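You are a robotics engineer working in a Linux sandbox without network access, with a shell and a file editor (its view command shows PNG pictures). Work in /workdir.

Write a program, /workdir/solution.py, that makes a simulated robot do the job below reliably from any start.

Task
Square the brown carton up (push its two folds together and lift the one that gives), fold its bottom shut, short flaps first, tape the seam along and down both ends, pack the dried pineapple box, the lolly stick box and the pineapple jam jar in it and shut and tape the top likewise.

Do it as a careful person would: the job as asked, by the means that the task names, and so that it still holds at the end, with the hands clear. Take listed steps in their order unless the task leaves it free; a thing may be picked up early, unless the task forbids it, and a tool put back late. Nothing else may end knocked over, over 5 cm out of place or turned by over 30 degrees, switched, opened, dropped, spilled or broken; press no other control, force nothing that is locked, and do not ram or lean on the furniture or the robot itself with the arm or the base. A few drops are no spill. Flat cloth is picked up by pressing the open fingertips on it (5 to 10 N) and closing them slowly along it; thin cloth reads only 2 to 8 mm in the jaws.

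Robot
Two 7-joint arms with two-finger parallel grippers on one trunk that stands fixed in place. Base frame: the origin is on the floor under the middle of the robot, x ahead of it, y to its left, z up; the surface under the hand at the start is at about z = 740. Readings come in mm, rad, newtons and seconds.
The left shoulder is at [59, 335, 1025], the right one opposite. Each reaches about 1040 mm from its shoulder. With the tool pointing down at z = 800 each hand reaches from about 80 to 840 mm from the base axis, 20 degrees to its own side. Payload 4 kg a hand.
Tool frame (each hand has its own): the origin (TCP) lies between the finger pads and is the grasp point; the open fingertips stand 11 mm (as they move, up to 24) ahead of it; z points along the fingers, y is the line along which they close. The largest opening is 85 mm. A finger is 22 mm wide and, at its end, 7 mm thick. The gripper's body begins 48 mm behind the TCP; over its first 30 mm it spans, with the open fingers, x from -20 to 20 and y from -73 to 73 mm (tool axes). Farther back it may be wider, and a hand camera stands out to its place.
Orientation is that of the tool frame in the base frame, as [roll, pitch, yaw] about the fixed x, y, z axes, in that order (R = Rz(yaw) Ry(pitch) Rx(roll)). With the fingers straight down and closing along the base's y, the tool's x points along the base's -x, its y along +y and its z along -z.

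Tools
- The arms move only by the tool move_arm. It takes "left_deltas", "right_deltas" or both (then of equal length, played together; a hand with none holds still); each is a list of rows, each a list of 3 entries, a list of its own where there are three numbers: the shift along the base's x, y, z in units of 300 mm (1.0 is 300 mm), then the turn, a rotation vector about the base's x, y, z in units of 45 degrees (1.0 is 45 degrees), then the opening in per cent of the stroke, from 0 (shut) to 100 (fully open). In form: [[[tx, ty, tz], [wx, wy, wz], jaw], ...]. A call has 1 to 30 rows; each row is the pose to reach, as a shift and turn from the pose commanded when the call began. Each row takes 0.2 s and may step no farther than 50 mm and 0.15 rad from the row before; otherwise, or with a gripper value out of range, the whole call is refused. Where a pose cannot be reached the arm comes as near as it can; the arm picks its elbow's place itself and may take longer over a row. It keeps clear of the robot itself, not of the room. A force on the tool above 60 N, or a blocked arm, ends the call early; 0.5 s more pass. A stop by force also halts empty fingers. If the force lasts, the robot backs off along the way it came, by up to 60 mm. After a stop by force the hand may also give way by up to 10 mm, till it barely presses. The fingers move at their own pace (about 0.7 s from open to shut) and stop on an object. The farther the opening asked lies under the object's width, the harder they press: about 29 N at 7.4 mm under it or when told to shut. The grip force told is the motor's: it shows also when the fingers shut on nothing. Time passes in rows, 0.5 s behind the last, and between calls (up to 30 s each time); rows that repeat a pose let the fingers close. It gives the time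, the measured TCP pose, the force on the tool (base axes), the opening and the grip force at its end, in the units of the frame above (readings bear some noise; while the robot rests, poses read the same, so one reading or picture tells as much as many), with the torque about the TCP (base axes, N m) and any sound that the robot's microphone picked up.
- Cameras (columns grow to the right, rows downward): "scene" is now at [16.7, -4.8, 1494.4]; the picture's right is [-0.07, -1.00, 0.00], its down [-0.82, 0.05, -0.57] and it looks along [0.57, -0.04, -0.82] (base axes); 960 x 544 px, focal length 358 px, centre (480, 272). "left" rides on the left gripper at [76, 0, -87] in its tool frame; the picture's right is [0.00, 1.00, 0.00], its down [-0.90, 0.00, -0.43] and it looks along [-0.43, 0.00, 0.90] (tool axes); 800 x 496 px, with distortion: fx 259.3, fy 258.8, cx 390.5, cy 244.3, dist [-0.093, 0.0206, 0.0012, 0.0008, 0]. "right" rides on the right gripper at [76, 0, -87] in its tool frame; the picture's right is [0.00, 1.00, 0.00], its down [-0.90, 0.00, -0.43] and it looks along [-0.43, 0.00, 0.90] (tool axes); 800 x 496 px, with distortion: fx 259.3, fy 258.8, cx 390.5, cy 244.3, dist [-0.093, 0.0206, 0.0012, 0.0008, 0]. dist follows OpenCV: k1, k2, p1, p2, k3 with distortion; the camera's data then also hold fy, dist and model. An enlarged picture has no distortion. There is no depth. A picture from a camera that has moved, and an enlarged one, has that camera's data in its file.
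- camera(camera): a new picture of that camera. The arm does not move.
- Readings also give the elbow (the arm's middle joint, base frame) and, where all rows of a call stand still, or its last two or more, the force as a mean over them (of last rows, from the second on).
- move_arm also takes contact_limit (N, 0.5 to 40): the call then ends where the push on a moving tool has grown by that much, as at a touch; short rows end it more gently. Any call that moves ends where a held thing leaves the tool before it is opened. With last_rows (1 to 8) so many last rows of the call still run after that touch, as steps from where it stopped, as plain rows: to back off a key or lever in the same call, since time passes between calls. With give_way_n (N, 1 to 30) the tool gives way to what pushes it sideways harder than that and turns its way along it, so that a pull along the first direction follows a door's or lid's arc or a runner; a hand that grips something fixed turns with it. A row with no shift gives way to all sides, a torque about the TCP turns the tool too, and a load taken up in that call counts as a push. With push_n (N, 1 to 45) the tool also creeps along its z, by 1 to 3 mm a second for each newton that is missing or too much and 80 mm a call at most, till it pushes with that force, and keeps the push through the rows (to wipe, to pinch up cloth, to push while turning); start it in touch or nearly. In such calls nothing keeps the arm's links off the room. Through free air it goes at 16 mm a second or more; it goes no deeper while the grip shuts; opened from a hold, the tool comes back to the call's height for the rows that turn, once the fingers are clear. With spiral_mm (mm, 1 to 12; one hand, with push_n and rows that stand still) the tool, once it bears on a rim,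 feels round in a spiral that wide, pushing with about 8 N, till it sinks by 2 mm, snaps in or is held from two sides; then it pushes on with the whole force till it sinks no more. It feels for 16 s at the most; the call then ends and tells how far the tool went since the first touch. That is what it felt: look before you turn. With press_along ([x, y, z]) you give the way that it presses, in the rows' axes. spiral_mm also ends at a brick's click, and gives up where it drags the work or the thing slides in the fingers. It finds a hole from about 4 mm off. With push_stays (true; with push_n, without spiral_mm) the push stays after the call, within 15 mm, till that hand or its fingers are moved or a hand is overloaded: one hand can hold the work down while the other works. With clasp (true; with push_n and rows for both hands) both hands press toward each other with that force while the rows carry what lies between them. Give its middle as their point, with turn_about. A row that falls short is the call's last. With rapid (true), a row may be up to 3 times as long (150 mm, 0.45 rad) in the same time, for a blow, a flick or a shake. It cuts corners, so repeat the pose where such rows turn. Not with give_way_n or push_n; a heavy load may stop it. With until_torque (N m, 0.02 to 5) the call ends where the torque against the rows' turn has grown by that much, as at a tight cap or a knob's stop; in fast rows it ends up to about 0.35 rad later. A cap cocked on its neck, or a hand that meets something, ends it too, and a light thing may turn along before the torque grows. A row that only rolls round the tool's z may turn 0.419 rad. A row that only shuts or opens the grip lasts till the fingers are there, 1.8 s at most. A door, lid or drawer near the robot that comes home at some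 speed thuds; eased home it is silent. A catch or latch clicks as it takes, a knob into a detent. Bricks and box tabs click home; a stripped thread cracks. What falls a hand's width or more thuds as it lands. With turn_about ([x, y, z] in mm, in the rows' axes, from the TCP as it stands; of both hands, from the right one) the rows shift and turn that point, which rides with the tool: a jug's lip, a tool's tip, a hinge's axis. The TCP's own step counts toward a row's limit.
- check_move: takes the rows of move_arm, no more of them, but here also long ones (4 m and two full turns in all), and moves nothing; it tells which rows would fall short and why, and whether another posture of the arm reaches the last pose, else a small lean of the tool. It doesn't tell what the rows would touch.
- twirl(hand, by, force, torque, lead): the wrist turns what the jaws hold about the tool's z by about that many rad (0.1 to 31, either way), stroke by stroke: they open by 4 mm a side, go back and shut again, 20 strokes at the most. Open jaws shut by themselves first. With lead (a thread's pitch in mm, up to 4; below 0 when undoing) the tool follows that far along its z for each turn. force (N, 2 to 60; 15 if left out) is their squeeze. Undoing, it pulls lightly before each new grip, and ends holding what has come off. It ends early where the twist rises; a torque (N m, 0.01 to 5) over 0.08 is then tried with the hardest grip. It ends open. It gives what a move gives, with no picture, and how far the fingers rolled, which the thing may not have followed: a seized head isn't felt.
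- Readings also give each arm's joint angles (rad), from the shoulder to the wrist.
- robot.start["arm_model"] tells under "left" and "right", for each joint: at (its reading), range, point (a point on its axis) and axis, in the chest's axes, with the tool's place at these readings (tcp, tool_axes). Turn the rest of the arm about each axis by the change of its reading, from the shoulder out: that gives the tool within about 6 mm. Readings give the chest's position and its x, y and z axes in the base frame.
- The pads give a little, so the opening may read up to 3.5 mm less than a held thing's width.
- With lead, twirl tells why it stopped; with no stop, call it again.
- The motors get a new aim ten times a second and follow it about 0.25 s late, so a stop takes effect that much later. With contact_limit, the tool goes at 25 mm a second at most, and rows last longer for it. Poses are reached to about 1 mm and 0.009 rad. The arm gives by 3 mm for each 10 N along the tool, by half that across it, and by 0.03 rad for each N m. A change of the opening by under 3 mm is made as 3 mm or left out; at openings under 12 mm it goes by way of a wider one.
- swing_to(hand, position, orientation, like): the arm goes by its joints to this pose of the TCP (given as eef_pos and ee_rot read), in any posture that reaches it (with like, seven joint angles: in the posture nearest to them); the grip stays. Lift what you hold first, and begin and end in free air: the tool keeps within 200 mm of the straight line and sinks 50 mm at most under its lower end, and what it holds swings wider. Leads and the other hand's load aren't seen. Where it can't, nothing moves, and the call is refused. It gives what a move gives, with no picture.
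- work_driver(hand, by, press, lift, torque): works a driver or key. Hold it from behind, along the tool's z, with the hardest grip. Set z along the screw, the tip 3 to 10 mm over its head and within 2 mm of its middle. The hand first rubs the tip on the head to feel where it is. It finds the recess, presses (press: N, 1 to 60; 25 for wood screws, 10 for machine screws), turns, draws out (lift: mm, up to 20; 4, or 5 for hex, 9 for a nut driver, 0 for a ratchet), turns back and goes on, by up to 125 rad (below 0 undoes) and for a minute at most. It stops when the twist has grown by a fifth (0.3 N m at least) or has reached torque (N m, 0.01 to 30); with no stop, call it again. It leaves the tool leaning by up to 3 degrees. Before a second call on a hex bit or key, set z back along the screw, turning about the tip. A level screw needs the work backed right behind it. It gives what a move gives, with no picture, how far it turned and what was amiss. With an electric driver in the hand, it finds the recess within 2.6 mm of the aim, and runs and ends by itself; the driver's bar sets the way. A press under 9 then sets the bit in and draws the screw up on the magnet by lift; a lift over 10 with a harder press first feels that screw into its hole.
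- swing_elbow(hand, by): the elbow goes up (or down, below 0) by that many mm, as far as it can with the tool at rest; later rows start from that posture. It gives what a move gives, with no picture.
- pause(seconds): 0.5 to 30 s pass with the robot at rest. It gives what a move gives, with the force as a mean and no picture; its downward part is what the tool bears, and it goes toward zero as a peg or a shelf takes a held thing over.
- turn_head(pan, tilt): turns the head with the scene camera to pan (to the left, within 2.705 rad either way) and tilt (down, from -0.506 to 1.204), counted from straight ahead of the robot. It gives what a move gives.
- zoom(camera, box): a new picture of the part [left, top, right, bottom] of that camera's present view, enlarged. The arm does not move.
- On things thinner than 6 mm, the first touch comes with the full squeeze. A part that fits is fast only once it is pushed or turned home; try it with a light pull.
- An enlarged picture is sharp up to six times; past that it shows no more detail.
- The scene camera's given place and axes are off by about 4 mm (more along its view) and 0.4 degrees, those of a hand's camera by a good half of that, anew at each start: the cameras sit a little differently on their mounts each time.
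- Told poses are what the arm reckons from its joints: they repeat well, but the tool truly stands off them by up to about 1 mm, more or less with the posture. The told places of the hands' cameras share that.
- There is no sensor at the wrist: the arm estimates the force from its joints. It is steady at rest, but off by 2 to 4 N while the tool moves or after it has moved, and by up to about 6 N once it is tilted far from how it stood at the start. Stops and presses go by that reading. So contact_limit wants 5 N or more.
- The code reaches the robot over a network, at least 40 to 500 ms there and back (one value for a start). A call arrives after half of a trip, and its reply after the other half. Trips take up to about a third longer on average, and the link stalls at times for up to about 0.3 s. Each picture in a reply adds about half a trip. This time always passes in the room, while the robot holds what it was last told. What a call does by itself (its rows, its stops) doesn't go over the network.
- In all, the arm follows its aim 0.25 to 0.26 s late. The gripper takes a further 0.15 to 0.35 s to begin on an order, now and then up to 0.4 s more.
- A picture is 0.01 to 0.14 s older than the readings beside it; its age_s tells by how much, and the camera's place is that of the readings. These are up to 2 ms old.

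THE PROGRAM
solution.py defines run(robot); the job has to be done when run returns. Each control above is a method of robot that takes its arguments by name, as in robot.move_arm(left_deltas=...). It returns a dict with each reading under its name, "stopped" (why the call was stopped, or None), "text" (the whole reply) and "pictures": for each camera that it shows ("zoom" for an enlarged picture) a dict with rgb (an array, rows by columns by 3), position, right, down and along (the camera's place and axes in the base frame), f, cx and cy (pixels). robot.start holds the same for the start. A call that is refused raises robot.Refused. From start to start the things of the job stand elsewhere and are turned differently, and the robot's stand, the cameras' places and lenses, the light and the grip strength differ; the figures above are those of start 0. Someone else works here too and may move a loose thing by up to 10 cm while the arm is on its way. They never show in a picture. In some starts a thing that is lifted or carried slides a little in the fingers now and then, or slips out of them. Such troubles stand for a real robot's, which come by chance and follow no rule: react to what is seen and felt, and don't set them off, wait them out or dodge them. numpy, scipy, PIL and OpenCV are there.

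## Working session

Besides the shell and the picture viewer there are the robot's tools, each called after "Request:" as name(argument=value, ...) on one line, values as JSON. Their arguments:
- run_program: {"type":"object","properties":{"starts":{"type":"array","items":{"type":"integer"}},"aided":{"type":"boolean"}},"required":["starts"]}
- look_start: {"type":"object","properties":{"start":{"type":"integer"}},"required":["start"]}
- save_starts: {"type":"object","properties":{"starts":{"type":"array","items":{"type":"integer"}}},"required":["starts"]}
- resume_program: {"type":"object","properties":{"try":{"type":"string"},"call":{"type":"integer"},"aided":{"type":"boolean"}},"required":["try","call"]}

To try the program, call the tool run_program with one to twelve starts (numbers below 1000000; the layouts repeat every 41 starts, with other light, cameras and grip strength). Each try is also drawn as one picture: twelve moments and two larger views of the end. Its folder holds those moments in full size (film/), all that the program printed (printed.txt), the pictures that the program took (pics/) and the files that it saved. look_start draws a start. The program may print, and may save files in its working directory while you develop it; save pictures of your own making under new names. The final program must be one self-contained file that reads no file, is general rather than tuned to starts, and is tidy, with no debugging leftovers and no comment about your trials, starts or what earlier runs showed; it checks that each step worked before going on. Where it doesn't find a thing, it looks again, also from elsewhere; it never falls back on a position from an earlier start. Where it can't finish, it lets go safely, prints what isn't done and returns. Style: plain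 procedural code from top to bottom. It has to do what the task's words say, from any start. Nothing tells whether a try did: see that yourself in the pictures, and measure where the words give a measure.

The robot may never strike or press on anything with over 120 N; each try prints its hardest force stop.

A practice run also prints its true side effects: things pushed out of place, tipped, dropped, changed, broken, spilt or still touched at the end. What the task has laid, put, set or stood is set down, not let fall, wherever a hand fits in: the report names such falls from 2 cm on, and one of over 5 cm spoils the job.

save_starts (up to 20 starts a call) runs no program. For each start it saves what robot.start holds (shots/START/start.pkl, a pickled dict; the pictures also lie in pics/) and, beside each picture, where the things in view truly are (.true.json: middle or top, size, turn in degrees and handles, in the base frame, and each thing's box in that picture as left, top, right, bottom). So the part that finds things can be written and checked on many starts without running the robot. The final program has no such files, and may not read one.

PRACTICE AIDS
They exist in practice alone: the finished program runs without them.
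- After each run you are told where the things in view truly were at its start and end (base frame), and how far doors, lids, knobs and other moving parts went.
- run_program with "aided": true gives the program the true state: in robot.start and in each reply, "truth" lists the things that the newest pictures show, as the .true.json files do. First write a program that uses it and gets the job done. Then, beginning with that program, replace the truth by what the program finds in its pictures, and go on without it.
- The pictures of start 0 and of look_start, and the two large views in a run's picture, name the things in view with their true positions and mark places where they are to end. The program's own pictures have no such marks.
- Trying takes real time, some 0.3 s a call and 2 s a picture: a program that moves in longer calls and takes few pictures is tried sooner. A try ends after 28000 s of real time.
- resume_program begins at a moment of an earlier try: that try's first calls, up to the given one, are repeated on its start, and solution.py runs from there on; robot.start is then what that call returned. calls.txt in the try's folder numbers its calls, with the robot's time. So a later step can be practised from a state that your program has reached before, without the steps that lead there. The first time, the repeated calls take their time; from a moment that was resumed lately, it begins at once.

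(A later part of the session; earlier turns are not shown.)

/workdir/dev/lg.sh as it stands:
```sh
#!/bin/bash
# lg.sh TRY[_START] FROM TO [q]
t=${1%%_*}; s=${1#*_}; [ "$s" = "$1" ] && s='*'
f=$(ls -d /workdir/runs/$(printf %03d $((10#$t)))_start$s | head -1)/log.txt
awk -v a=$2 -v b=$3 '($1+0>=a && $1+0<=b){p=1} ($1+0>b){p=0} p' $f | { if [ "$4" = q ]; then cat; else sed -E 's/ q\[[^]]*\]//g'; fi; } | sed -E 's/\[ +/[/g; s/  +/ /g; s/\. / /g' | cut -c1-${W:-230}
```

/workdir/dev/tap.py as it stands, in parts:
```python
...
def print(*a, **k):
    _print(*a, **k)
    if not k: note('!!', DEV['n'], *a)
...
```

Request:
run_program(starts=[509,485,573,492,338,469], aided=true)

```text
start 509: the program ran to its end; ended at 1266 s after 475 calls; force stops 0; side effects: none; picture: runs/082_start509/film.png
truly, at the start (base frame, mm): brown carton middle [389.0, -179.0, 742.0], turned -87.0 degrees; dried pineapple box middle [337.0, 103.0, 764.0], turned -7.0 degrees; brown carton inside top [347.0, -181.0, 823.0], turned -87.0 degrees; lolly stick box middle [326.0, 18.0, 759.0], turned -7.0 degrees; pineapple jam jar middle [348.0, 182.0, 774.0], turned -7.0 degrees; teal goods tray middle [337.0, 98.0, 745.0], turned -7.0 degrees; brown carton back top flap middle [486.0, -334.0, 751.0], turned to 0.0 degrees (shut 90.0, open 0.0); brown carton back wall middle [397.0, -339.0, 751.0], turned to 178.0 degrees (shut 90.0, open 0.0); brown carton front top flap middle [478.0, -175.0, 742.0], turned to 0.0 degrees (shut 90.0, open 0.0); brown carton left top flap middle [473.0, -145.0, 748.0], turned to 0.0 degrees (shut 90.0, open 0.0); brown carton left wall middle [388.0, -149.0, 748.0], turned to 2.0 degrees (shut 90.0, open 0.0); brown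 carton back bottom flap middle [308.0, -343.0, 751.0], turned to 0.0 degrees (shut 90.0, open 0.0); carton leaflet middle [759.0, -279.0, 873.0], turned -94.0 degrees; brown carton front bottom flap middle [301.0, -183.0, 742.0], turned to 0.0 degrees (shut 90.0, open 0.0); brown carton left bottom flap middle [303.0, -153.0, 748.0], turned to 0.0 degrees (shut 90.0, open 0.0); red tape gun middle [442.0, -532.0, 769.0], turned 8.0 degrees
truly, at the end (base frame, mm): brown carton middle [512.0, -218.0, 790.0], turned -90.0 degrees; lolly stick box middle [429.0, -258.0, 802.0], turned 91.0 degrees; pineapple jam jar middle [426.0, -151.0, 777.0], turned -165.0 degrees; brown carton right top flap middle [428.0, -292.0, 834.0], turned to 90.0 degrees (shut 90.0, open 0.0); brown carton right wall middle [429.0, -333.0, 790.0], turned to 87.6 degrees (shut 90.0, open 0.0); red tape gun middle [446.0, -532.0, 769.0], turned 9.0 degrees; brown carton back top flap middle [389.0, -224.0, 838.0], turned to 90.3 degrees (shut 90.0, open 0.0); brown carton front top flap middle [471.0, -218.0, 838.0], turned to 90.3 degrees (shut 90.0, open 0.0); brown carton back wall middle [348.0, -224.0, 790.0], turned to 92.4 degrees (shut 90.0, open 0.0); brown carton left top flap middle [432.0, -150.0, 834.0], turned to 90.0 degrees (shut 90.0, open 0.0)
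truly, parts that move: brown carton back top flap turns from 90 (shut) to 0 (open) degrees: 0 at the start, -0.9 to 90.3 on the way, 90.3 at the end; brown carton back wall turns from 90 (shut) to 0 (open) degrees: 178 at the start, 49.7 to 178 on the way, 92.4 at the end; brown carton front top flap turns from 90 (shut) to 0 (open) degrees: 0 at the start, -1.5 to 90.4 on the way, 90.3 at the end; brown carton left top flap turns from 90 (shut) to 0 (open) degrees: 0 at the start, 0 to 94.2 on the way, 90 at the end; brown carton left wall turns from 90 (shut) to 0 (open) degrees: 2 at the start, 2 to 130.3 on the way, 87.6 at the end; brown carton back bottom flap turns from 90 (shut) to 0 (open) degrees: 0 at the start, 0 to 90.3 on the way, 90 at the end; brown carton front bottom flap turns from 90 (shut) to 0 (open) degrees: 0 at the start, 0 to 90.4 on the way, 90 at the end; brown carton left bottom flap turns from 90 (shut) to 0 (open) degrees: 0 at the start, 0 to 94.7 on the way, 89.7 at the end
While trying to pack the dried pineapple box: out of reach
== end 475 1265.0 C[ 430. -221.  790.] y-90 t90 p88 bb90 bt90 fb90 ft90 lb90 lt90 rb90 rt90

start 485: the program ran to its end; ended at 1160 s after 480 calls; force stops 0; side effects: none; picture: runs/082_start485/film.png
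truly, at the start (base frame, mm): brown carton middle [469.0, -222.0, 742.0], turned -97.0 degrees; dried pineapple box middle [499.0, 65.0, 764.0], turned -152.0 degrees; brown carton inside top [427.0, -216.0, 823.0], turned -97.0 degrees; lolly stick box middle [460.0, 140.0, 759.0], turned -152.0 degrees; pineapple jam jar middle [536.0, -6.0, 774.0], turned -152.0 degrees; teal goods tray middle [496.0, 69.0, 745.0], turned -152.0 degrees; brown carton back wall middle [448.0, -380.0, 751.0], turned to 178.0 degrees (shut 90.0, open 0.0); brown carton left wall middle [473.0, -192.0, 748.0], turned to 2.0 degrees (shut 90.0, open 0.0); brown carton back top flap middle [536.0, -392.0, 751.0], turned to 0.0 degrees (shut 90.0, open 0.0); brown carton front top flap middle [557.0, -233.0, 742.0], turned to 0.0 degrees (shut 90.0, open 0.0); brown carton left top flap middle [557.0, -203.0, 748.0], turned to 0.0 degrees (shut 90.0, open 0.0); brown carton back bottom flap middle [360.0, -369.0, 751.0], turned to 0.0 degrees (shut 90.0, open 0.0); brown carton left bottom flap middle [389.0, -181.0, 748.0], turned to 0.0 degrees (shut 90.0, open 0.0); brown carton front bottom flap middle [381.0, -210.0, 742.0], turned to 0.0 degrees (shut 90.0, open 0.0); red tape gun middle [493.0, -583.0, 769.0], turned 18.0 degrees; carton leaflet middle [815.0, -275.0, 873.0], turned -96.0 degrees
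truly, at the end (base frame, mm): brown carton middle [511.0, -256.0, 790.0], turned -90.0 degrees; lolly stick box middle [426.0, -295.0, 802.0], turned -90.0 degrees; pineapple jam jar middle [427.0, -193.0, 777.0], turned 23.0 degrees; brown carton right top flap middle [428.0, -329.0, 834.0], turned to 90.0 degrees (shut 90.0, open 0.0); brown carton right wall middle [429.0, -370.0, 790.0], turned to 88.1 degrees (shut 90.0, open 0.0); brown carton front top flap middle [470.0, -256.0, 838.0], turned to 90.3 degrees (shut 90.0, open 0.0); brown carton back top flap middle [388.0, -260.0, 838.0], turned to 90.3 degrees (shut 90.0, open 0.0); red tape gun middle [496.0, -583.0, 769.0], turned 19.0 degrees; brown carton left top flap middle [430.0, -187.0, 834.0], turned to 90.0 degrees (shut 90.0, open 0.0); brown carton back wall middle [347.0, -260.0, 790.0], turned to 91.9 degrees (shut 90.0, open 0.0); brown carton left wall middle [429.0, -146.0, 790.0], turned to 88.1 degrees (shut 90.0, open 0.0); brown carton left bottom flap middle [430.0, -187.0, 745.0], turned to 89.7 degrees (shut 90.0, open 0.0)
truly, parts that move: brown carton back wall turns from 90 (shut) to 0 (open) degrees: 178 at the start, 49.3 to 178 on the way, 91.9 at the end; brown carton left wall turns from 90 (shut) to 0 (open) degrees: 2 at the start, 2 to 130.7 on the way, 88.1 at the end; brown carton back top flap turns from 90 (shut) to 0 (open) degrees: 0 at the start, -0.7 to 90.3 on the way, 90.3 at the end; brown carton front top flap turns from 90 (shut) to 0 (open) degrees: 0 at the start, -1.3 to 90.4 on the way, 90.3 at the end; brown carton left top flap turns from 90 (shut) to 0 (open) degrees: 0 at the start, 0 to 93.7 on the way, 90 at the end; brown carton back bottom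 flap turns from 90 (shut) to 0 (open) degrees: 0 at the start, 0 to 90.3 on the way, 90 at the end; brown carton left bottom flap turns from 90 (shut) to 0 (open) degrees: 0 at the start, 0 to 93.5 on the way, 89.7 at the end; brown carton front bottom flap turns from 90 (shut) to 0 (open) degrees: 0 at the start, 0 to 90.4 on the way, 90 at the end
While trying to pack the dried pineapple box: out of reach
While letting go: out of reach
== end 480 1159.7 C[ 429. -258.  790.] y-90 t90 p88 bb90 bt90 fb90 ft90 lb90 lt90 rb90 rt90

start 573: the program ran to its end; ended at 2057 s after 945 calls; force stops 0; side effects: order dried was dropped, not set down; picture: runs/082_start573/film.png
truly, at the start (base frame, mm): brown carton middle [392.0, -122.0, 742.0], turned -51.0 degrees; dried pineapple box middle [513.0, 178.0, 764.0], turned 63.0 degrees; brown carton inside top [359.0, -148.0, 823.0], turned -51.0 degrees; lolly stick box middle [589.0, 140.0, 759.0], turned 63.0 degrees; pineapple jam jar middle [442.0, 214.0, 774.0], turned 63.0 degrees; brown carton back top flap middle [561.0, -191.0, 751.0], turned to 0.0 degrees (shut 90.0, open 0.0); brown carton back wall middle [491.0, -247.0, 751.0], turned to 178.0 degrees (shut 90.0, open 0.0); teal goods tray middle [518.0, 176.0, 745.0], turned 63.0 degrees; brown carton back bottom flap middle [422.0, -302.0, 751.0], turned to 0.0 degrees (shut 90.0, open 0.0); brown carton front top flap middle [461.0, -66.0, 742.0], turned to 0.0 degrees (shut 90.0, open 0.0); brown carton left top flap middle [439.0, -45.0, 748.0], turned to 0.0 degrees (shut 90.0, open 0.0); brown carton left wall middle [373.0, -98.0, 748.0], turned to 2.0 degrees (shut 90.0, open 0.0); carton leaflet middle [764.0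, -257.0, 873.0], turned -77.0 degrees; brown carton front bottom flap middle [322.0, -177.0, 742.0], turned to 0.0 degrees (shut 90.0, open 0.0); brown carton left bottom flap middle [306.0, -151.0, 748.0], turned to 0.0 degrees (shut 90.0, open 0.0); red tape gun middle [432.0, -537.0, 769.0], turned 24.0 degrees
truly, at the end (base frame, mm): brown carton middle [512.0, -199.0, 790.0], turned -90.0 degrees; dried pineapple box middle [490.0, 173.0, 764.0], turned 31.0 degrees; lolly stick box middle [429.0, -164.0, 762.0], turned 90.0 degrees; pineapple jam jar middle [428.0, -267.0, 777.0], turned 81.0 degrees; brown carton right top flap middle [429.0, -272.0, 834.0], turned to 90.0 degrees (shut 90.0, open 0.0); brown carton right wall middle [430.0, -312.0, 790.0], turned to 88.8 degrees (shut 90.0, open 0.0); red tape gun middle [431.0, -536.0, 769.0], turned 25.0 degrees; brown carton front top flap middle [471.0, -199.0, 838.0], turned to 90.3 degrees (shut 90.0, open 0.0); brown carton back top flap middle [389.0, -202.0, 838.0], turned to 90.3 degrees (shut 90.0, open 0.0); brown carton back wall middle [348.0, -202.0, 790.0], turned to 91.2 degrees (shut 90.0, open 0.0); brown carton left top flap middle [431.0, -129.0, 834.0], turned to 90.0 degrees (shut 90.0, open 0.0); brown carton back bottom flap middle [389.0, -202.0, 742.0], turned to 90.0 degrees (shut 90.0, open 0.0)
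truly, parts that move: brown carton back top flap turns from 90 (shut) to 0 (open) degrees: 0 at the start, -1.5 to 90.3 on the way, 90.3 at the end; brown carton back wall turns from 90 (shut) to 0 (open) degrees: 178 at the start, 50 to 178 on the way, 91.2 at the end; brown carton back bottom flap turns from 90 (shut) to 0 (open) degrees: 0 at the start, 0 to 90.3 on the way, 90 at the end; brown carton front top flap turns from 90 (shut) to 0 (open) degrees: 0 at the start, -1.3 to 90.4 on the way, 90.3 at the end; brown carton left top flap turns from 90 (shut) to 0 (open) degrees: 0 at the start, 0 to 93.5 on the way, 90 at the end; brown carton left wall turns from 90 (shut) to 0 (open) degrees: 2 at the start, 2 to 130 on the way, 88.8 at the end; brown carton front bottom flap turns from 90 (shut) to 0 (open) degrees: 0 at the start, 0 to 90.4 on the way, 90 at the end; brown carton left bottom flap turns from 90 (shut) to 0 (open) degrees: 0 at the start, 0 to 94 on the way, 89.7 at the end
ied pineapple box: out of reach
While letting go: out of reach
While letting go: out of reach
While letting go: out of reach
While trying to pack the dried pineapple box: out of reach
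While letting go: out of reach
While letting go: out of reach
While letting go: out of reach
While trying to pack the dried pineapple box: out of reach
While letting go: out of reach
While letting go: out of reach
While letting go: out of reach
While trying to pack the dried pineapple box: out of reach
While letting go: out of reach
While letting go: out of reach
While letting go: out of reach
While trying to pack the dried pineapple box: out of reach
While letting go: out of reach
While letting go: out of reach
While letting go: out of reach
While trying to pack the dried pineapple box: out of reach
While letting go: out of reach
While letting go: out of reach
While letting go: out of reach
While trying to pack the dried pineapple box: out of reach
While letting go: out of reach
While letting go: out of reach
While letting go: out of reach
While trying to pack the lolly stick box: out of reach
While letting go: out of reach
While letting go: out of reach
While letting go: out of reach
While trying to pack the lolly stick box: out of reach
While letting go: out of reach
While letting go: out of reach
While letting go: out of reach
While trying to pack the lolly stick box: out of reach
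While trying to pack the pineapple jam jar: the fingers met something on their way down to the pineapple jam jar
While trying to pack the pineapple jam jar: the fingers met something on their way down to the pineapple jam jar
While trying to pack the pineapple jam jar: the fingers met something on their way down to the pineapple jam jar
While trying to pack the pineapple jam jar: the fingers met something on their way down to the pineapple jam jar
While trying to pack the pineapple jam jar: the fingers met something on their way down to the pineapple jam jar
While trying to pack the pineapple jam jar: the fingers met something on their way down to the pineapple jam jar
While trying to pack the pineapple jam jar: the fingers met something on their way down to the pineapple jam jar
While trying to pack the pineapple jam jar: the fingers met something on their way down to the pineapple jam jar
While trying to pack the pineapple jam jar: the fingers met something on their way down to the pineapple jam jar
== end 945 2057.0 C[ 430.  -200.5  790. ] y-90 t90 p89 bb90 bt90 fb90 ft90 lb90 lt90 rb90 rt90

start 492: the program ran to its end; ended at 5303 s after 2600 calls; force stops 0; side effects: none; picture: runs/082_start492/film.png
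truly, at the start (base frame, mm): brown carton middle [475.0, -175.0, 742.0], turned -84.0 degrees; dried pineapple box middle [589.0, 125.0, 764.0], turned -166.0 degrees; brown carton inside top [433.0, -179.0, 823.0], turned -84.0 degrees; lolly stick box middle [569.0, 207.0, 759.0], turned -166.0 degrees; pineapple jam jar middle [608.0, 47.0, 774.0], turned -166.0 degrees; brown carton back wall middle [492.0, -334.0, 751.0], turned to 178.0 degrees (shut 90.0, open 0.0); brown carton left wall middle [472.0, -145.0, 748.0], turned to 2.0 degrees (shut 90.0, open 0.0); brown carton back bottom flap middle [404.0, -343.0, 751.0], turned to 0.0 degrees (shut 90.0, open 0.0); brown carton back top flap middle [580.0, -324.0, 751.0], turned to 0.0 degrees (shut 90.0, open 0.0); teal goods tray middle [588.0, 130.0, 745.0], turned -166.0 degrees; brown carton front bottom flap middle [387.0, -184.0, 742.0], turned to 0.0 degrees (shut 90.0, open 0.0); brown carton front top flap middle [564.0, -165.0, 742.0], turned to 0.0 degrees (shut 90.0, open 0.0); brown carton left bottom flap middle [388.0, -154.0, 748.0], turned to 0.0 degrees (shut 90.0, open 0.0); brown carton left top flap middle [557.0, -136.0, 748.0], turned to 0.0 degrees (shut 90.0, open 0.0); red tape gun middle [455.0, -505.0, 769.0], turned -9.0 degrees; carton leaflet middle [815.0, -288.0, 873.0], turned -99.0 degrees
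truly, at the end (base frame, mm): brown carton middle [511.0, -201.0, 790.0], turned -90.0 degrees; dried pineapple box middle [465.0, -184.0, 767.0], turned 92.0 degrees; pineapple jam jar middle [427.0, -267.0, 777.0], turned 19.0 degrees; brown carton right top flap middle [428.0, -273.0, 834.0], turned to 90.0 degrees (shut 90.0, open 0.0); brown carton right wall middle [428.0, -313.0, 790.0], turned to 89.3 degrees (shut 90.0, open 0.0); red tape gun middle [454.0, -501.0, 769.0], turned -9.0 degrees; brown carton front top flap middle [470.0, -201.0, 838.0], turned to 90.3 degrees (shut 90.0, open 0.0); brown carton back top flap middle [388.0, -202.0, 838.0], turned to 90.3 degrees (shut 90.0, open 0.0); brown carton right bottom flap middle [428.0, -273.0, 745.0], turned to 89.7 degrees (shut 90.0, open 0.0); brown carton back wall middle [347.0, -202.0, 790.0], turned to 90.7 degrees (shut 90.0, open 0.0); brown carton left top flap middle [430.0, -130.0, 834.0], turned to 90.0 degrees (shut 90.0, open 0.0)
truly, parts that move: brown carton back wall turns from 90 (shut) to 0 (open) degrees: 178 at the start, 49.6 to 178 on the way, 90.7 at the end; brown carton left wall turns from 90 (shut) to 0 (open) degrees: 2 at the start, 2 to 130.4 on the way, 89.3 at the end; brown carton back bottom flap turns from 90 (shut) to 0 (open) degrees: 0 at the start, 0 to 90.3 on the way, 90 at the end; brown carton back top flap turns from 90 (shut) to 0 (open) degrees: 0 at the start, -1.4 to 90.3 on the way, 90.3 at the end; brown carton front bottom flap turns from 90 (shut) to 0 (open) degrees: 0 at the start, 0 to 90.4 on the way, 90 at the end; brown carton front top flap turns from 90 (shut) to 0 (open) degrees: 0 at the start, -1.3 to 90.5 on the way, 90.3 at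 the end; brown carton left bottom flap turns from 90 (shut) to 0 (open) degrees: 0 at the start, 0 to 94.1 on the way, 89.7 at the end; brown carton left top flap turns from 90 (shut) to 0 (open) degrees: 0 at the start, -0.1 to 93.9 on the way, 90 at the end
While trying to tape the bottom to one end: the roller found no card
While trying to tape the bottom to the other end: stopped in row 7 (right hand): the held thing left the tool
While trying to pack the dried pineapple box: out of reach
The dried pineapple box stays as it has slipped into the carton.
While trying to pack the lolly stick box: out of reach
While letting go: out of reach
While trying to pack the lolly stick box: out of reach
While letting go: out of reach
While trying to pack the lolly stick box: out of reach
While letting go: out of reach
While trying to pack the lolly stick box: out of reach
While letting go: out of reach
While trying to pack the lolly stick box: out of reach
The lolly stick box stays as it has slipped into the carton.
While trying to pack the pineapple jam jar: out of reach
While trying to pack the pineapple jam jar: out of reach
While letting go: out of reach
While trying to pack the pineapple jam jar: out of reach
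While letting go: out of reach
While trying to pack the pineapple jam jar: out of reach
While letting go: out of reach
While trying to pack the pineapple jam jar: out of reach
While letting go: out of reach
While letting go: out of reach
While trying to pack the pineapple jam jar: out of reach
== end 2600 5302.2 C[ 429.  -201.5  790. ] y-90 t90 p89 bb90 bt90 fb90 ft90 lb90 lt90 rb90 rt90

start 338: the program ran to its end; ended at 1125 s after 462 calls; force stops 0; side effects: none; picture: runs/082_start338/film.png
truly, at the start (base frame, mm): brown carton middle [450.0, -170.0, 742.0], turned -69.0 degrees; dried pineapple box middle [418.0, 131.0, 764.0], turned -46.0 degrees; brown carton inside top [410.0, -185.0, 823.0], turned -69.0 degrees; lolly stick box middle [357.0, 72.0, 759.0], turned -46.0 degrees; pineapple jam jar middle [475.0, 187.0, 774.0], turned -46.0 degrees; teal goods tray middle [414.0, 128.0, 745.0], turned -46.0 degrees; brown carton back bottom flap middle [424.0, -351.0, 751.0], turned to 0.0 degrees (shut 90.0, open 0.0); brown carton back wall middle [507.0, -319.0, 751.0], turned to 178.0 degrees (shut 90.0, open 0.0); brown carton back top flap middle [590.0, -288.0, 751.0], turned to -0.1 degrees (shut 90.0, open 0.0); brown carton front bottom flap middle [367.0, -202.0, 742.0], turned to -0.0 degrees (shut 90.0, open 0.0); brown carton left bottom flap middle [360.0, -173.0, 748.0], turned to 0.0 degrees (shut 90.0, open 0.0); brown carton left wall middle [439.0, -142.0, 748.0], turned to 2.0 degrees (shut 90.0, open 0.0); brown carton front top flap middle [533.0, -138.0, 742.0], turned to -0.0 degrees (shut 90.0, open 0.0); brown carton left top flap middle [518.0, -112.0, 748.0], turned to 0.0 degrees (shut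 90.0, open 0.0); carton leaflet middle [759.0, -313.0, 873.0], turned -89.0 degrees; red tape gun middle [406.0, -589.0, 769.0], turned 10.0 degrees
truly, at the end (base frame, mm): brown carton middle [512.0, -216.0, 790.0], turned -90.0 degrees; lolly stick box middle [427.0, -253.0, 802.0], turned 90.0 degrees; pineapple jam jar middle [426.0, -151.0, 777.0], turned 138.0 degrees; brown carton right top flap middle [429.0, -289.0, 834.0], turned to 90.0 degrees (shut 90.0, open 0.0); brown carton right wall middle [430.0, -330.0, 790.0], turned to 88.2 degrees (shut 90.0, open 0.0); brown carton back top flap middle [389.0, -220.0, 838.0], turned to 90.3 degrees (shut 90.0, open 0.0); brown carton front top flap middle [471.0, -216.0, 838.0], turned to 90.3 degrees (shut 90.0, open 0.0); red tape gun middle [409.0, -587.0, 769.0], turned 11.0 degrees; brown carton back wall middle [348.0, -220.0, 790.0], turned to 91.8 degrees (shut 90.0, open 0.0); brown carton left top flap middle [431.0, -147.0, 834.0], turned to 90.0 degrees (shut 90.0, open 0.0); carton leaflet middle [759.0, -313.0, 873.0], turned -89.0 degrees
truly, parts that move: brown carton back bottom flap turns from 90 (shut) to 0 (open) degrees: 0 at the start, -1.5 to 90.3 on the way, 90 at the end; brown carton back wall turns from 90 (shut) to 0 (open) degrees: 178 at the start, 49.5 to 178 on the way, 91.8 at the end; brown carton back top flap turns from 90 (shut) to 0 (open) degrees: -0.1 at the start, -0.9 to 90.3 on the way, 90.3 at the end; brown carton front bottom flap turns from 90 (shut) to 0 (open) degrees: -0 at the start, -1 to 90.4 on the way, 90 at the end; brown carton left bottom flap turns from 90 (shut) to 0 (open) degrees: 0 at the start, 0 to 94 on the way, 89.7 at the end;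 brown carton left wall turns from 90 (shut) to 0 (open) degrees: 2 at the start, 2 to 130.5 on the way, 88.2 at the end; brown carton front top flap turns from 90 (shut) to 0 (open) degrees: -0 at the start, -2.1 to 90.4 on the way, 90.3 at the end; brown carton left top flap turns from 90 (shut) to 0 (open) degrees: 0 at the start, 0 to 93.7 on the way, 90 at the end
While trying to pack the dried pineapple box: out of reach
While letting go: out of reach
== end 462 1124.8 C[ 430. -218.  790.] y-90 t90 p88 bb90 bt90 fb90 ft90 lb90 lt90 rb90 rt90

start 469: the program ran to its end; ended at 2686 s after 1095 calls; force stops 0; side effects: none; picture: runs/082_start469/film.png
truly, at the start (base frame, mm): brown carton middle [427.0, -37.0, 742.0], turned -80.0 degrees; dried pineapple box middle [418.0, 262.0, 764.0], turned 159.0 degrees; brown carton inside top [386.0, -44.0, 823.0], turned -80.0 degrees; lolly stick box middle [447.0, 342.0, 759.0], turned 159.0 degrees; pineapple jam jar middle [390.0, 187.0, 774.0], turned 159.0 degrees; teal goods tray middle [419.0, 267.0, 745.0], turned 159.0 degrees; brown carton left wall middle [422.0, -7.0, 748.0], turned to 2.0 degrees (shut 90.0, open 0.0); brown carton back wall middle [455.0, -194.0, 751.0], turned to 178.0 degrees (shut 90.0, open 0.0); brown carton left top flap middle [506.0, 8.0, 748.0], turned to 0.0 degrees (shut 90.0, open 0.0); brown carton front top flap middle [515.0, -21.0, 742.0], turned to 0.0 degrees (shut 90.0, open 0.0); brown carton back top flap middle [542.0, -179.0, 751.0], turned to 0.0 degrees (shut 90.0, open 0.0); brown carton left bottom flap middle [339.0, -22.0, 748.0], turned to 0.0 degrees (shut 90.0, open 0.0); brown carton front bottom flap middle [340.0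, -52.0, 742.0], turned to 0.0 degrees (shut 90.0, open 0.0); brown carton back bottom flap middle [367.0, -209.0, 751.0], turned to 0.0 degrees (shut 90.0, open 0.0); carton leaflet middle [765.0, -138.0, 873.0], turned -90.0 degrees
truly, at the end (base frame, mm): brown carton middle [512.0, -201.0, 790.0], turned -90.0 degrees; dried pineapple box middle [418.0, 263.0, 764.0], turned 160.0 degrees; lolly stick box middle [450.0, 341.0, 759.0], turned 160.0 degrees; pineapple jam jar middle [426.0, -275.0, 777.0], turned 174.0 degrees; brown carton right top flap middle [428.0, -274.0, 834.0], turned to 90.0 degrees (shut 90.0, open 0.0); red tape gun middle [413.0, -476.0, 769.0], turned -12.0 degrees; brown carton right wall middle [429.0, -315.0, 790.0], turned to 88.0 degrees (shut 90.0, open 0.0); brown carton back top flap middle [389.0, -205.0, 838.0], turned to 90.3 degrees (shut 90.0, open 0.0); brown carton front top flap middle [471.0, -201.0, 838.0], turned to 90.3 degrees (shut 90.0, open 0.0); teal goods tray middle [420.0, 267.0, 745.0], turned 159.0 degrees; brown carton back wall middle [348.0, -205.0, 790.0], turned to 92.0 degrees (shut 90.0, open 0.0); brown carton left top flap middle [431.0, -132.0, 834.0], turned to 90.0 degrees (shut 90.0, open 0.0); brown carton back bottom flap middle [389.0, -205.0, 742.0], turned to 90.0 degrees (shut 90.0, open 0.0)
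truly, parts that move: brown carton left wall turns from 90 (shut) to 0 (open) degrees: 2 at the start, 2 to 130 on the way, 88 at the end; brown carton back wall turns from 90 (shut) to 0 (open) degrees: 178 at the start, 50 to 178 on the way, 92 at the end; brown carton left top flap turns from 90 (shut) to 0 (open) degrees: 0 at the start, 0 to 93.8 on the way, 90 at the end; brown carton front top flap turns from 90 (shut) to 0 (open) degrees: 0 at the start, -1.4 to 90.4 on the way, 90.3 at the end; brown carton back top flap turns from 90 (shut) to 0 (open) degrees: 0 at the start, -1 to 90.3 on the way, 90.3 at the end; brown carton left bottom flap turns from 90 (shut) to 0 (open) degrees: 0 at the start, 0 to 94 on the way, 89.7 at the end; brown carton front bottom flap turns from 90 (shut) to 0 (open) degrees: 0 at the start, 0 to 90.4 on the way, 90 at the end; brown carton back bottom flap turns from 90 (shut) to 0 (open) degrees: 0 at the start, 0 to 90.3 on the way, 90 at the end
While trying to pack the dried pineapple box: out of reach
While trying to pack the dried pineapple box: out of reach
While trying to pack the dried pineapple box: out of reach
While letting go: out of reach
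While letting go: out of reach
While trying to pack the dried pineapple box: out of reach
While letting go: out of reach
While trying to pack the dried pineapple box: out of reach
While letting go: out of reach
While letting go: out of reach
While trying to pack the dried pineapple box: out of reach
While letting go: out of reach
While trying to pack the dried pineapple box: out of reach
While letting go: out of reach
While trying to pack the dried pineapple box: out of reach
While letting go: out of reach
While trying to pack the dried pineapple box: out of reach
While letting go: out of reach
While letting go: out of reach
While trying to pack the dried pineapple box: out of reach
While letting go: out of reach
While trying to pack the dried pineapple box: out of reach
While letting go: out of reach
While trying to pack the dried pineapple box: out of reach
While letting go: out of reach
While trying to pack the lolly stick box: out of reach
While letting go: out of reach
While trying to pack the lolly stick box: stopped in row 3 (left hand): the held thing left the tool
While trying to pack the lolly stick box: out of reach
While letting go: out of reach
While trying to pack the lolly stick box: out of reach
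While letting go: out of reach
While trying to pack the lolly stick box: out of reach
While letting go: out of reach
While trying to pack the lolly stick box: stopped in row 3 (left hand): the held thing left the tool
While trying to pack the lolly stick box: out of reach
While letting go: out of reach
While trying to pack the lolly stick box: the lolly stick box is not between the fingers
While trying to pack the lolly stick box: out of reach
While letting go: out of reach
While trying to pack the lolly stick box: out of reach
While letting go: out of reach
While trying to pack the lolly stick box: out of reach
While letting go: out of reach
While trying to pack the lolly stick box: out of reach
While letting go: out of reach
== end 1095 2685.1 C[ 430. -203.  790.] y-90 t90 p88 bb90 bt90 fb90 ft90 lb90 lt90 rb90 rt90
```

```bash
cd /workdir; for s in 509 485 338 573 492 469; do echo "== $s"; grep -n "DROP\|SPOT\|PACKED\|FAILED\|!!" runs/082_start$s/log.txt | head -7 | sed -E 's/\[ +/[/g; s/  +/ /g' | cut -c1-190; done
```

```text
== 509
279:!! 246 While trying to pack the dried pineapple box: out of reach
299:267 SPOT [420.5 -211.8 772.5] -86 4 true [421 -211 767]y94t0 lol[326 18 759]y-7t0 pin[348 182 774]y-7t0
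316:PACKED dried pineapple box dri[437 -178 767]y92t0 lol[326 18 759]y-7t0 pin[348 182 774]y-7t0 1.0
337:PACKED lolly stick box dri[437 -178 767]y92t0 lol[435 -178 802]y-89t0 pin[348 182 774]y-7t0 1.0
361:PACKED pineapple jam jar dri[437 -178 767]y92t0 lol[435 -178 802]y-89t0 pin[437 -285 777]y15t0 1.0
536:!! 475 == end 475 1265.0 C[430. -221. 790.] y-90 t90 p88 bb90 bt90 fb90 ft90 lb90 lt90 rb90 rt90
== 485
277:!! 248 While trying to pack the dried pineapple box: out of reach
279:!! 249 While letting go: out of reach
301:272 SPOT [499.9 67.2 767.1] 28 0 true [499 66 764]y-152t0 lol[460 140 759]y-152t0 pin[536 -6 774]y-152t0
318:PACKED dried pineapple box dri[432 -217 767]y90t0 lol[460 140 759]y-152t0 pin[536 -6 774]y-152t0 1
340:PACKED lolly stick box dri[432 -217 767]y90t0 lol[433 -219 802]y89t0 pin[536 -6 774]y-152t0 1
364:PACKED pineapple jam jar dri[432 -217 767]y90t0 lol[433 -219 802]y89t0 pin[432 -322 777]y-157t0 1
535:!! 480 == end 480 1159.7 C[429. -258. 790.] y-90 t90 p88 bb90 bt90 fb90 ft90 lb90 lt90 rb90 rt90
== 338
272:!! 237 While trying to pack the dried pineapple box: out of reach
274:!! 238 While letting go: out of reach
297:262 SPOT [419.5 131.2 766.8] -45 0 true [419 132 764]y-45t0 lol[357 72 759]y-46t0 pin[475 187 774]y-46t0
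314:PACKED dried pineapple box dri[433 -178 767]y-90t0 lol[357 72 759]y-46t0 pin[475 187 774]y-46t0 1
335:PACKED lolly stick box dri[433 -178 767]y-90t0 lol[433 -180 802]y-90t0 pin[475 187 774]y-46t0 1
359:PACKED pineapple jam jar dri[433 -178 767]y-90t0 lol[433 -180 802]y-90t0 pin[434 -283 777]y-43t0 1
529:!! 462 == end 462 1124.8 C[430. -218. 790.] y-90 t90 p88 bb90 bt90 fb90 ft90 lb90 lt90 rb90 rt90
== 573
126:!! 117 While trying to tape the bottom to one end: stopped in row 6 (right hand): the held thing left the tool
192:!! 182 While trying to tape the bottom to one end: stopped in row 20 (right hand): the held thing left the tool
388:!! 353 While trying to pack the dried pineapple box: out of reach
408:374 SPOT [440.3 -198.8 771.4] -94 2 true [442 -199 767]y-94t0 lol[589 140 759]y63t0 pin[442 214 774]y63t0
415:!! 380 While trying to pack the dried pineapple box: out of reach
417:!! 381 While letting go: out of reach
419:!! 382 While letting go: out of reach
== 492
1786:!! 1777 While trying to tape the bottom to one end: the roller found no card
1929:!! 1907 While trying to tape the bottom to the other end: stopped in row 7 (right hand): the held thing left the tool
2088:!! 2052 While trying to pack the dried pineapple box: out of reach
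2108:2073 SPOT [397.1 -217.1 779. ] -87 4 true [395 -216 767]y-87t0 lol[569 207 759]y-166t0 pin[608 47 774]y-166t0
2109:!! 2073 The dried pineapple box stays as it has slipped into the carton.
2110:PACKED dried pineapple box dri[395 -216 767]y-87t0 lol[569 207 759]y-166t0 pin[608 47 774]y-166t0 -1.0
2122:!! 2083 While trying to pack the lolly stick box: out of reach
== 469
276:!! 247 While trying to pack the dried pineapple box: out of reach
296:268 SPOT [444.8 -203.2 773.2] -86 2 true [443 -202 767]y-87t0 lol[447 342 759]y159t0 pin[390 187 774]y159t0
303:!! 274 While trying to pack the dried pineapple box: out of reach
324:296 SPOT [416.7 263.9 769.9] -24 0 true [417 263 764]y159t0 lol[447 342 759]y159t0 pin[390 187 774]y159t0
331:!! 302 While trying to pack the dried pineapple box: out of reach
333:!! 303 While letting go: out of reach
335:!! 304 While letting go: out of reach
```

```bash
cd /workdir && n=$(grep -m1 "!!.*out of reach" runs/082_start469/log.txt | awk '{print $2}'); W=260 dev/lg.sh 082_469 $((n-5)) $((n+8)) q; echo; grep -m3 -i "out of reach" runs/082_start469/calls.txt | cut -c1-500
```

```text
242 t611 move_ take_good:1734 C[429 -200 790.] y89 t90 p88 bb90 fb90 lb90 rb90 |l [445 253 983] F[0 2 0] o51.5/7 q[-0 0.2 -0.2 1.9 0 0.9 0.1]
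243 t616 move_ take_good:1736 C[429 -200 790.] y89 t90 p88 bb90 fb90 lb90 rb90 |l [442 -185 983] F[2 2 -1] o51.5/8 q[1 1.1 0.1 0.1 0 2 -2.5]
244 t619 move_ take_good:1737 C[429 -200 790.] y89 t90 p88 bb90 fb90 lb90 rb90 |l [441 -185 933] F[0 1 0] o51.5/7 q[1 1.1 0.1 0.5 0 1.8 -2.5]
245 t620 move_ take_good:1738 C[431 -197 790.] y90 t90 p88 bb90 fb90 lb90 rb90 |l [442 -185 933] F[0 1 1] o69.9/0 q[1 1.1 0.1 0.5 0 1.8 -2.5]
246 t622 pause wait:230 C[431 -197 790.] y90 t90 p88 bb90 fb90 lb90 rb90
247 t623 move_ take_good:1738 C[431 -197 790.] y90 t90 p88 bb90 fb90 lb90 rb90 |l [441 -185 988] F[0 1 2] o69.9/0 q[1 1.2 0.1 0.1 0 2 -2.5] left hand out of reach, approached as far as the arm can: row 2 (row 2: joint 4, 6 at its end (1 is at the shoulder); sh
!! 247 While trying to pack the dried pineapple box: out of reach
248 t624 move_ let_go:1582 C[431 -197 790.] y90 t90 p88 bb90 fb90 lb90 rb90 |r [440 -446 1103] F[0 -1 0] o60.3/0 q[-0.3 0.2 -0 1.4 0 1.5 0 ]
249 t625 move_ withdraw:281 C[431 -197 790.] y90 t90 p88 bb90 fb90 lb90 rb90 |l [442 -185 988] F[1 0 2] o69.9/0 q[1 1.2 0.1 0.1 0 2 -2.5] left hand out of reach, approached as far as the arm can: row 1 (row 1: joint 4, 6 at its end (1 is at the shoulder); shor
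250 t626 move_ rest:289 C[431 -197 790.] y90 t90 p88 bb90 fb90 lb90 rb90 |r [440 -446 1103] F[0 -1 1] o60.3/0 q[-0.3 0.2 -0 1.4 0 1.5 -0 ]
251 t630 swing take_posture:262 C[431 -197 790.] y90 t90 p88 bb90 fb90 lb90 rb90 |l [577 39 1057] F[0 1 2] o69.9/0 q[0.5 0.8 0 0.6 0 1.8 -1.7]
252 t634 swing take_posture:262 C[431 -197 790.] y90 t90 p88 bb90 fb90 lb90 rb90 |l [566 278 1098] F[-1 0 2] o69.9/0 q[0.1 0.5 -0 1 0 1.7 -0.8]
253 t637 swing take_posture:262 C[431 -197 790.] y90 t90 p88 bb90 fb90 lb90 rb90 |l [440 446 1102] F[0 0 2] o69.9/0 q[-0.3 0.2 0 1.4 -0 1.5 0 ]
254 FIT pack find_carton [433.9 -201.5 -90.4] q0.97 err[2.9 -4.5 -0.4]
```

```bash
cd /workdir && cp final_v3.py solution.py; grep -c press_on runs/082_start492/log.txt; n=$(grep -m1 press_on runs/082_start492/log.txt | awk '{print $1}'); W=250 dev/lg.sh 082_492 $((n-6)) $((n+22)); echo ...; W=250 dev/lg.sh 082_492 600 603; echo ...; W=250 dev/lg.sh 082_492 1770 1780
```

```text
1675
115 t310 move_ hold_carton:829 C[433 -200.5 869 ] y-88 t90 p88 bb52 fb52 lb89 rb89 |l [431 -109 1004] F[1 2 -2] o85.3/0
116 FIT hold_carton check_unmoved [433.8 -198 -87.9] q0.89 err[0.8 2.5 0.1]
117 t314 move_ hold_carton:831 C[433 -200.5 869 ] y-88 t90 p88 bb90 fb90 lb90 rb90 |l [431 -111 932] F[1 3 20] o87.1/6
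118 t316 move_ tape_half:1333 C[433 -200.5 869 ] y-88 t90 p88 bb90 fb90 lb90 rb90 |r [436 -556 1232] F[0 1 -4] o22.1/39
119 FIT tape_half measure_hang [112.7 -121.6 -11.3] q0.80 err[0.3 3.5 -3 ]
120 t321 move_ tape_half:1336 C[433 -200.5 869 ] y-88 t90 p88 bb90 fb90 lb90 rb90 |r [422 -196 1210] F[2 -1 1] o22.1/39 heard: rip
121 t323 move_ press_on:1311 C[432.5 -200.5 869 ] y-88 t90 p88 bb90 fb90 lb90 rb90 |r [422 -196 1211] F[2 1 0] o22.1/39 stopped in row 3 (right hand): the force on the tool changed by as much as was asked; the commanded pose now lies on the row's lin
122 t325 move_ press_on:1313 C[433.5 -200.5 869 ] y-88 t90 p88 bb90 fb90 lb90 rb90 |l [432 -111 932] F[1 6 25] o86.3/2 |r [422 -195 1210] F[2 1 5] o22.1/39
123 t326 move_ press_on:1311 C[432.5 -200.5 869 ] y-88 t90 p88 bb90 fb90 lb90 rb90 |r [422 -195 1211] F[2 2 0] o22.1/39 stopped in row 3 (right hand): the force on the tool changed by as much as was asked; the commanded pose now lies on the row's lin
124 t328 move_ press_on:1313 C[433 -200.5 869 ] y-88 t90 p88 bb90 fb90 lb90 rb90 |l [432 -111 932] F[1 6 25] o86.1/2 |r [422 -195 1210] F[1 0 6] o22.1/39
125 t330 move_ press_on:1311 C[433 -200.5 869 ] y-88 t90 p88 bb90 fb90 lb90 rb90 |r [423 -194 1211] F[2 1 1] o22.1/39 stopped in row 4 (right hand): the force on the tool changed by as much as was asked; the commanded pose now lies on the row's line,
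126 t331 move_ press_on:1313 C[432 -200.5 869 ] y-88 t90 p88 bb90 fb90 lb90 rb90 |l [432 -111 932] F[4 6 25] o85.5/1 |r [422 -195 1210] F[0 1 7] o22.1/38
127 t333 move_ press_on:1311 C[432 -200.5 869 ] y-88 t90 p88 bb90 fb90 lb90 rb90 |r [423 -195 1211] F[1 1 1] o22.1/39 stopped in row 4 (right hand): the force on the tool changed by as much as was asked; the commanded pose now lies on the row's line,
128 t334 move_ press_on:1313 C[432 -200.5 869 ] y-88 t90 p88 bb90 fb90 lb90 rb90 |l [432 -111 933] F[2 7 25] o85.5/1 |r [421 -194 1210] F[1 0 6] o22.1/39
129 t336 move_ press_on:1311 C[432 -200.5 869 ] y-88 t90 p88 bb90 fb90 lb90 rb90 |r [422 -195 1211] F[2 1 1] o22.1/39 stopped in row 3 (right hand): the force on the tool changed by as much as was asked; the commanded pose now lies on the row's line,
130 t338 move_ press_on:1313 C[433 -200.5 869 ] y-88 t90 p88 bb90 fb90 lb90 rb90 |l [433 -111 933] F[2 6 25] o85.5/1 |r [422 -195 1210] F[1 1 6] o22.1/38
131 t339 move_ press_on:1311 C[433 -200.5 869 ] y-88 t90 p88 bb90 fb90 lb90 rb90 |r [423 -195 1211] F[1 1 0] o22.1/39 stopped in row 3 (right hand): the force on the tool changed by as much as was asked; the commanded pose now lies on the row's line,
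132 t341 move_ press_on:1313 C[433 -200.5 869 ] y-88 t90 p88 bb90 fb90 lb90 rb90 |l [433 -111 932] F[2 6 25] o85.5/0 |r [422 -195 1210] F[1 0 6] o22.1/39
133 t342 move_ press_on:1311 C[432 -200.5 869 ] y-88 t90 p88 bb90 fb90 lb90 rb90 |r [422 -195 1211] F[2 1 0] o22.1/38 stopped in row 4 (right hand): the force on the tool changed by as much as was asked; the commanded pose now lies on the row's line,
134 t344 move_ press_on:1313 C[433 -200.5 869 ] y-88 t90 p88 bb90 fb90 lb90 rb90 |l [433 -111 933] F[1 5 25] o85.5/1 |r [422 -194 1210] F[1 1 6] o22.1/38
135 t346 move_ press_on:1311 C[432.5 -200.5 869 ] y-88 t90 p88 bb90 fb90 lb90 rb90 |r [422 -195 1211] F[1 0 0] o22.1/39 stopped in row 3 (right hand): the force on the tool changed by as much as was asked; the commanded pose now lies on the row's lin
136 t347 move_ press_on:1313 C[432.5 -200.5 869 ] y-88 t90 p88 bb90 fb90 lb90 rb90 |l [432 -111 933] F[3 5 26] o85.5/0 |r [423 -195 1210] F[0 -1 5] o22.1/39
137 t349 move_ press_on:1311 C[431.5 -200.5 869 ] y-88 t90 p88 bb90 fb90 lb90 rb90 |r [422 -196 1211] F[0 0 -1] o22.1/38 stopped in row 3 (right hand): the force on the tool changed by as much as was asked; the commanded pose now lies on the row's li
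138 t351 move_ press_on:1313 C[433 -200.5 869 ] y-88 t90 p88 bb90 fb90 lb90 rb90 |l [433 -111 933] F[1 6 26] o85.5/0 |r [423 -194 1210] F[-1 0 5] o22.1/38
139 t352 move_ press_on:1311 C[432.5 -200.5 869 ] y-88 t90 p88 bb90 fb90 lb90 rb90 |r [423 -194 1211] F[0 0 0] o22.1/38 stopped in row 3 (right hand): the force on the tool changed by as much as was asked; the commanded pose now lies on the row's lin
140 t354 move_ press_on:1313 C[432.5 -200.5 869 ] y-88 t90 p88 bb90 fb90 lb90 rb90 |l [433 -111 932] F[2 6 26] o85.5/1 |r [422 -196 1210] F[0 0 6] o22.1/38
141 t356 move_ press_on:1311 C[432 -200.5 869 ] y-88 t90 p88 bb90 fb90 lb90 rb90 |r [422 -195 1211] F[1 1 0] o22.1/39 stopped in row 3 (right hand): the force on the tool changed by as much as was asked; the commanded pose now lies on the row's line,
142 t357 move_ press_on:1313 C[433 -200.5 869 ] y-88 t90 p88 bb90 fb90 lb90 rb90 |l [433 -111 933] F[2 6 26] o85.5/1 |r [422 -195 1210] F[0 0 7] o22.1/39
143 t359 move_ press_on:1311 C[432.5 -200.5 869 ] y-88 t90 p88 bb90 fb90 lb90 rb90 |r [423 -195 1211] F[1 1 2] o22.1/39 stopped in row 3 (right hand): the force on the tool changed by as much as was asked; the commanded pose now lies on the row's lin
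...
600 t1113 move_ press_on:1313 C[432 -203 869.] y-88 t90 p89 bb90 fb90 lb90 rb90 |l [433 -110 933] F[2 8 28] o85.5/1 |r [422 -195 1210] F[1 2 4] o22.1/38
601 t1115 move_ press_on:1311 C[432.5 -203 869 ] y-88 t90 p89 bb90 fb90 lb90 rb90 |r [421 -196 1211] F[1 1 -1] o22.1/39 stopped in row 4 (right hand): the force on the tool changed by as much as was asked; the commanded pose now lies on the row's lin
602 t1117 move_ press_on:1313 C[431.5 -203 869 ] y-88 t90 p89 bb90 fb90 lb90 rb90 |l [433 -110 933] F[3 6 28] o85.5/2 |r [422 -194 1211] F[0 0 5] o22.1/39
603 t1118 move_ press_on:1311 C[431 -203 869.] y-88 t90 p89 bb90 fb90 lb90 rb90 |r [423 -194 1211] F[1 1 -1] o22.1/39 stopped in row 4 (right hand): the force on the tool changed by as much as was asked; the commanded pose now lies on the row's line,
...
1770 t3094 move_ press_on:1313 C[431 -177 869.] y-87 t90 p89 bb90 fb90 lb90 rb90 |l [433 -109 933] F[2 8 29] o85.5/1 |r [436 -579 954] F[3 -5 -2] o22.4/39
1771 t3096 move_ press_on:1311 C[430.5 -177 869 ] y-87 t90 p89 bb90 fb90 lb90 rb90 |r [436 -579 953] F[3 0 -4] o22.4/38 stopped in row 4 (right hand): the force on the tool changed by as much as was asked; the commanded pose now lies on the row's lin
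1772 t3098 move_ press_on:1313 C[430.5 -177 869 ] y-87 t90 p89 bb90 fb90 lb90 rb90 |l [433 -109 933] F[2 8 30] o85.5/1 |r [437 -579 953] F[2 -7 -3] o22.4/39
1773 t3100 move_ press_on:1311 C[430.5 -177 869 ] y-87 t90 p89 bb90 fb90 lb90 rb90 |r [437 -579 953] F[2 2 -3] o22.4/39 stopped in row 3 (right hand): the force on the tool changed by as much as was asked; the commanded pose now lies on the row's lin
1774 t3101 move_ press_on:1313 C[431 -177 869.] y-87 t90 p89 bb90 fb90 lb90 rb90 |l [434 -109 933] F[1 9 29] o85.5/1 |r [436 -579 954] F[2 -6 -2] o22.4/40
1775 t3103 move_ press_on:1311 C[431 -177 869.] y-87 t90 p89 bb90 fb90 lb90 rb90 |r [437 -579 953] F[1 2 -3] o22.4/39 stopped in row 3 (right hand): the force on the tool changed by as much as was asked; the commanded pose now lies on the row's line,
1776 t3105 move_ press_on:1313 C[431 -177 869.] y-87 t90 p89 bb90 fb90 lb90 rb90 |l [434 -109 933] F[2 8 29] o85.5/1 |r [436 -579 954] F[2 -6 -2] o22.4/40
1777 t3106 move_ press_on:1311 C[431 -177 869.] y-87 t90 p89 bb90 fb90 lb90 rb90 |r [436 -578 953] F[2 -11 -3] o22.4/39
!! 1777 While trying to tape the bottom to one end: the roller found no card
1778 t3107 move_ let_go:1569 C[431 -177 869.] y-87 t90 p89 bb90 fb90 lb90 rb90 |r [436 -578 953] F[2 -10 -2] o22.4/39
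1779 t3111 move_ withdraw:281 C[428.5 -165 869 ] y-87 t90 p89 bb90 fb90 lb90 rb90 |l [430 -90 1053] F[2 1 -1] o85.3/0
1780 t3115 move_ rest:289 C[428.5 -165 869 ] y-87 t90 p89 bb90 fb90 lb90 rb90 |l [438 445 1087] F[1 0 1] o85.3/0
```

```bash
cd /workdir && for f in runs/0[5-8]*/log.txt; do python3 - "$f" <<'E'
import sys,re
f=sys.argv[1]; runs=[]; k=0
for l in open(f):
    if 'press_on' in l: k+=1
    elif k: runs.append(k); k=0
if runs and max(runs)>10: print(f.split('/')[1],runs)
E
done; echo; for d in runs/080_start*; do echo -n "$(basename $d):$(wc -l < $d/calls.txt) "; done
```

```text
082_start492 [1138, 517, 2, 2, 2, 2, 2, 2, 2, 2, 2, 2]

080_start562:446 080_start563:432 080_start564:514 080_start565:673 080_start566:445 080_start569:497 080_start570:427 080_start572:443 080_start573:551 080_start574:445 080_start575:428 080_start576:423 
```

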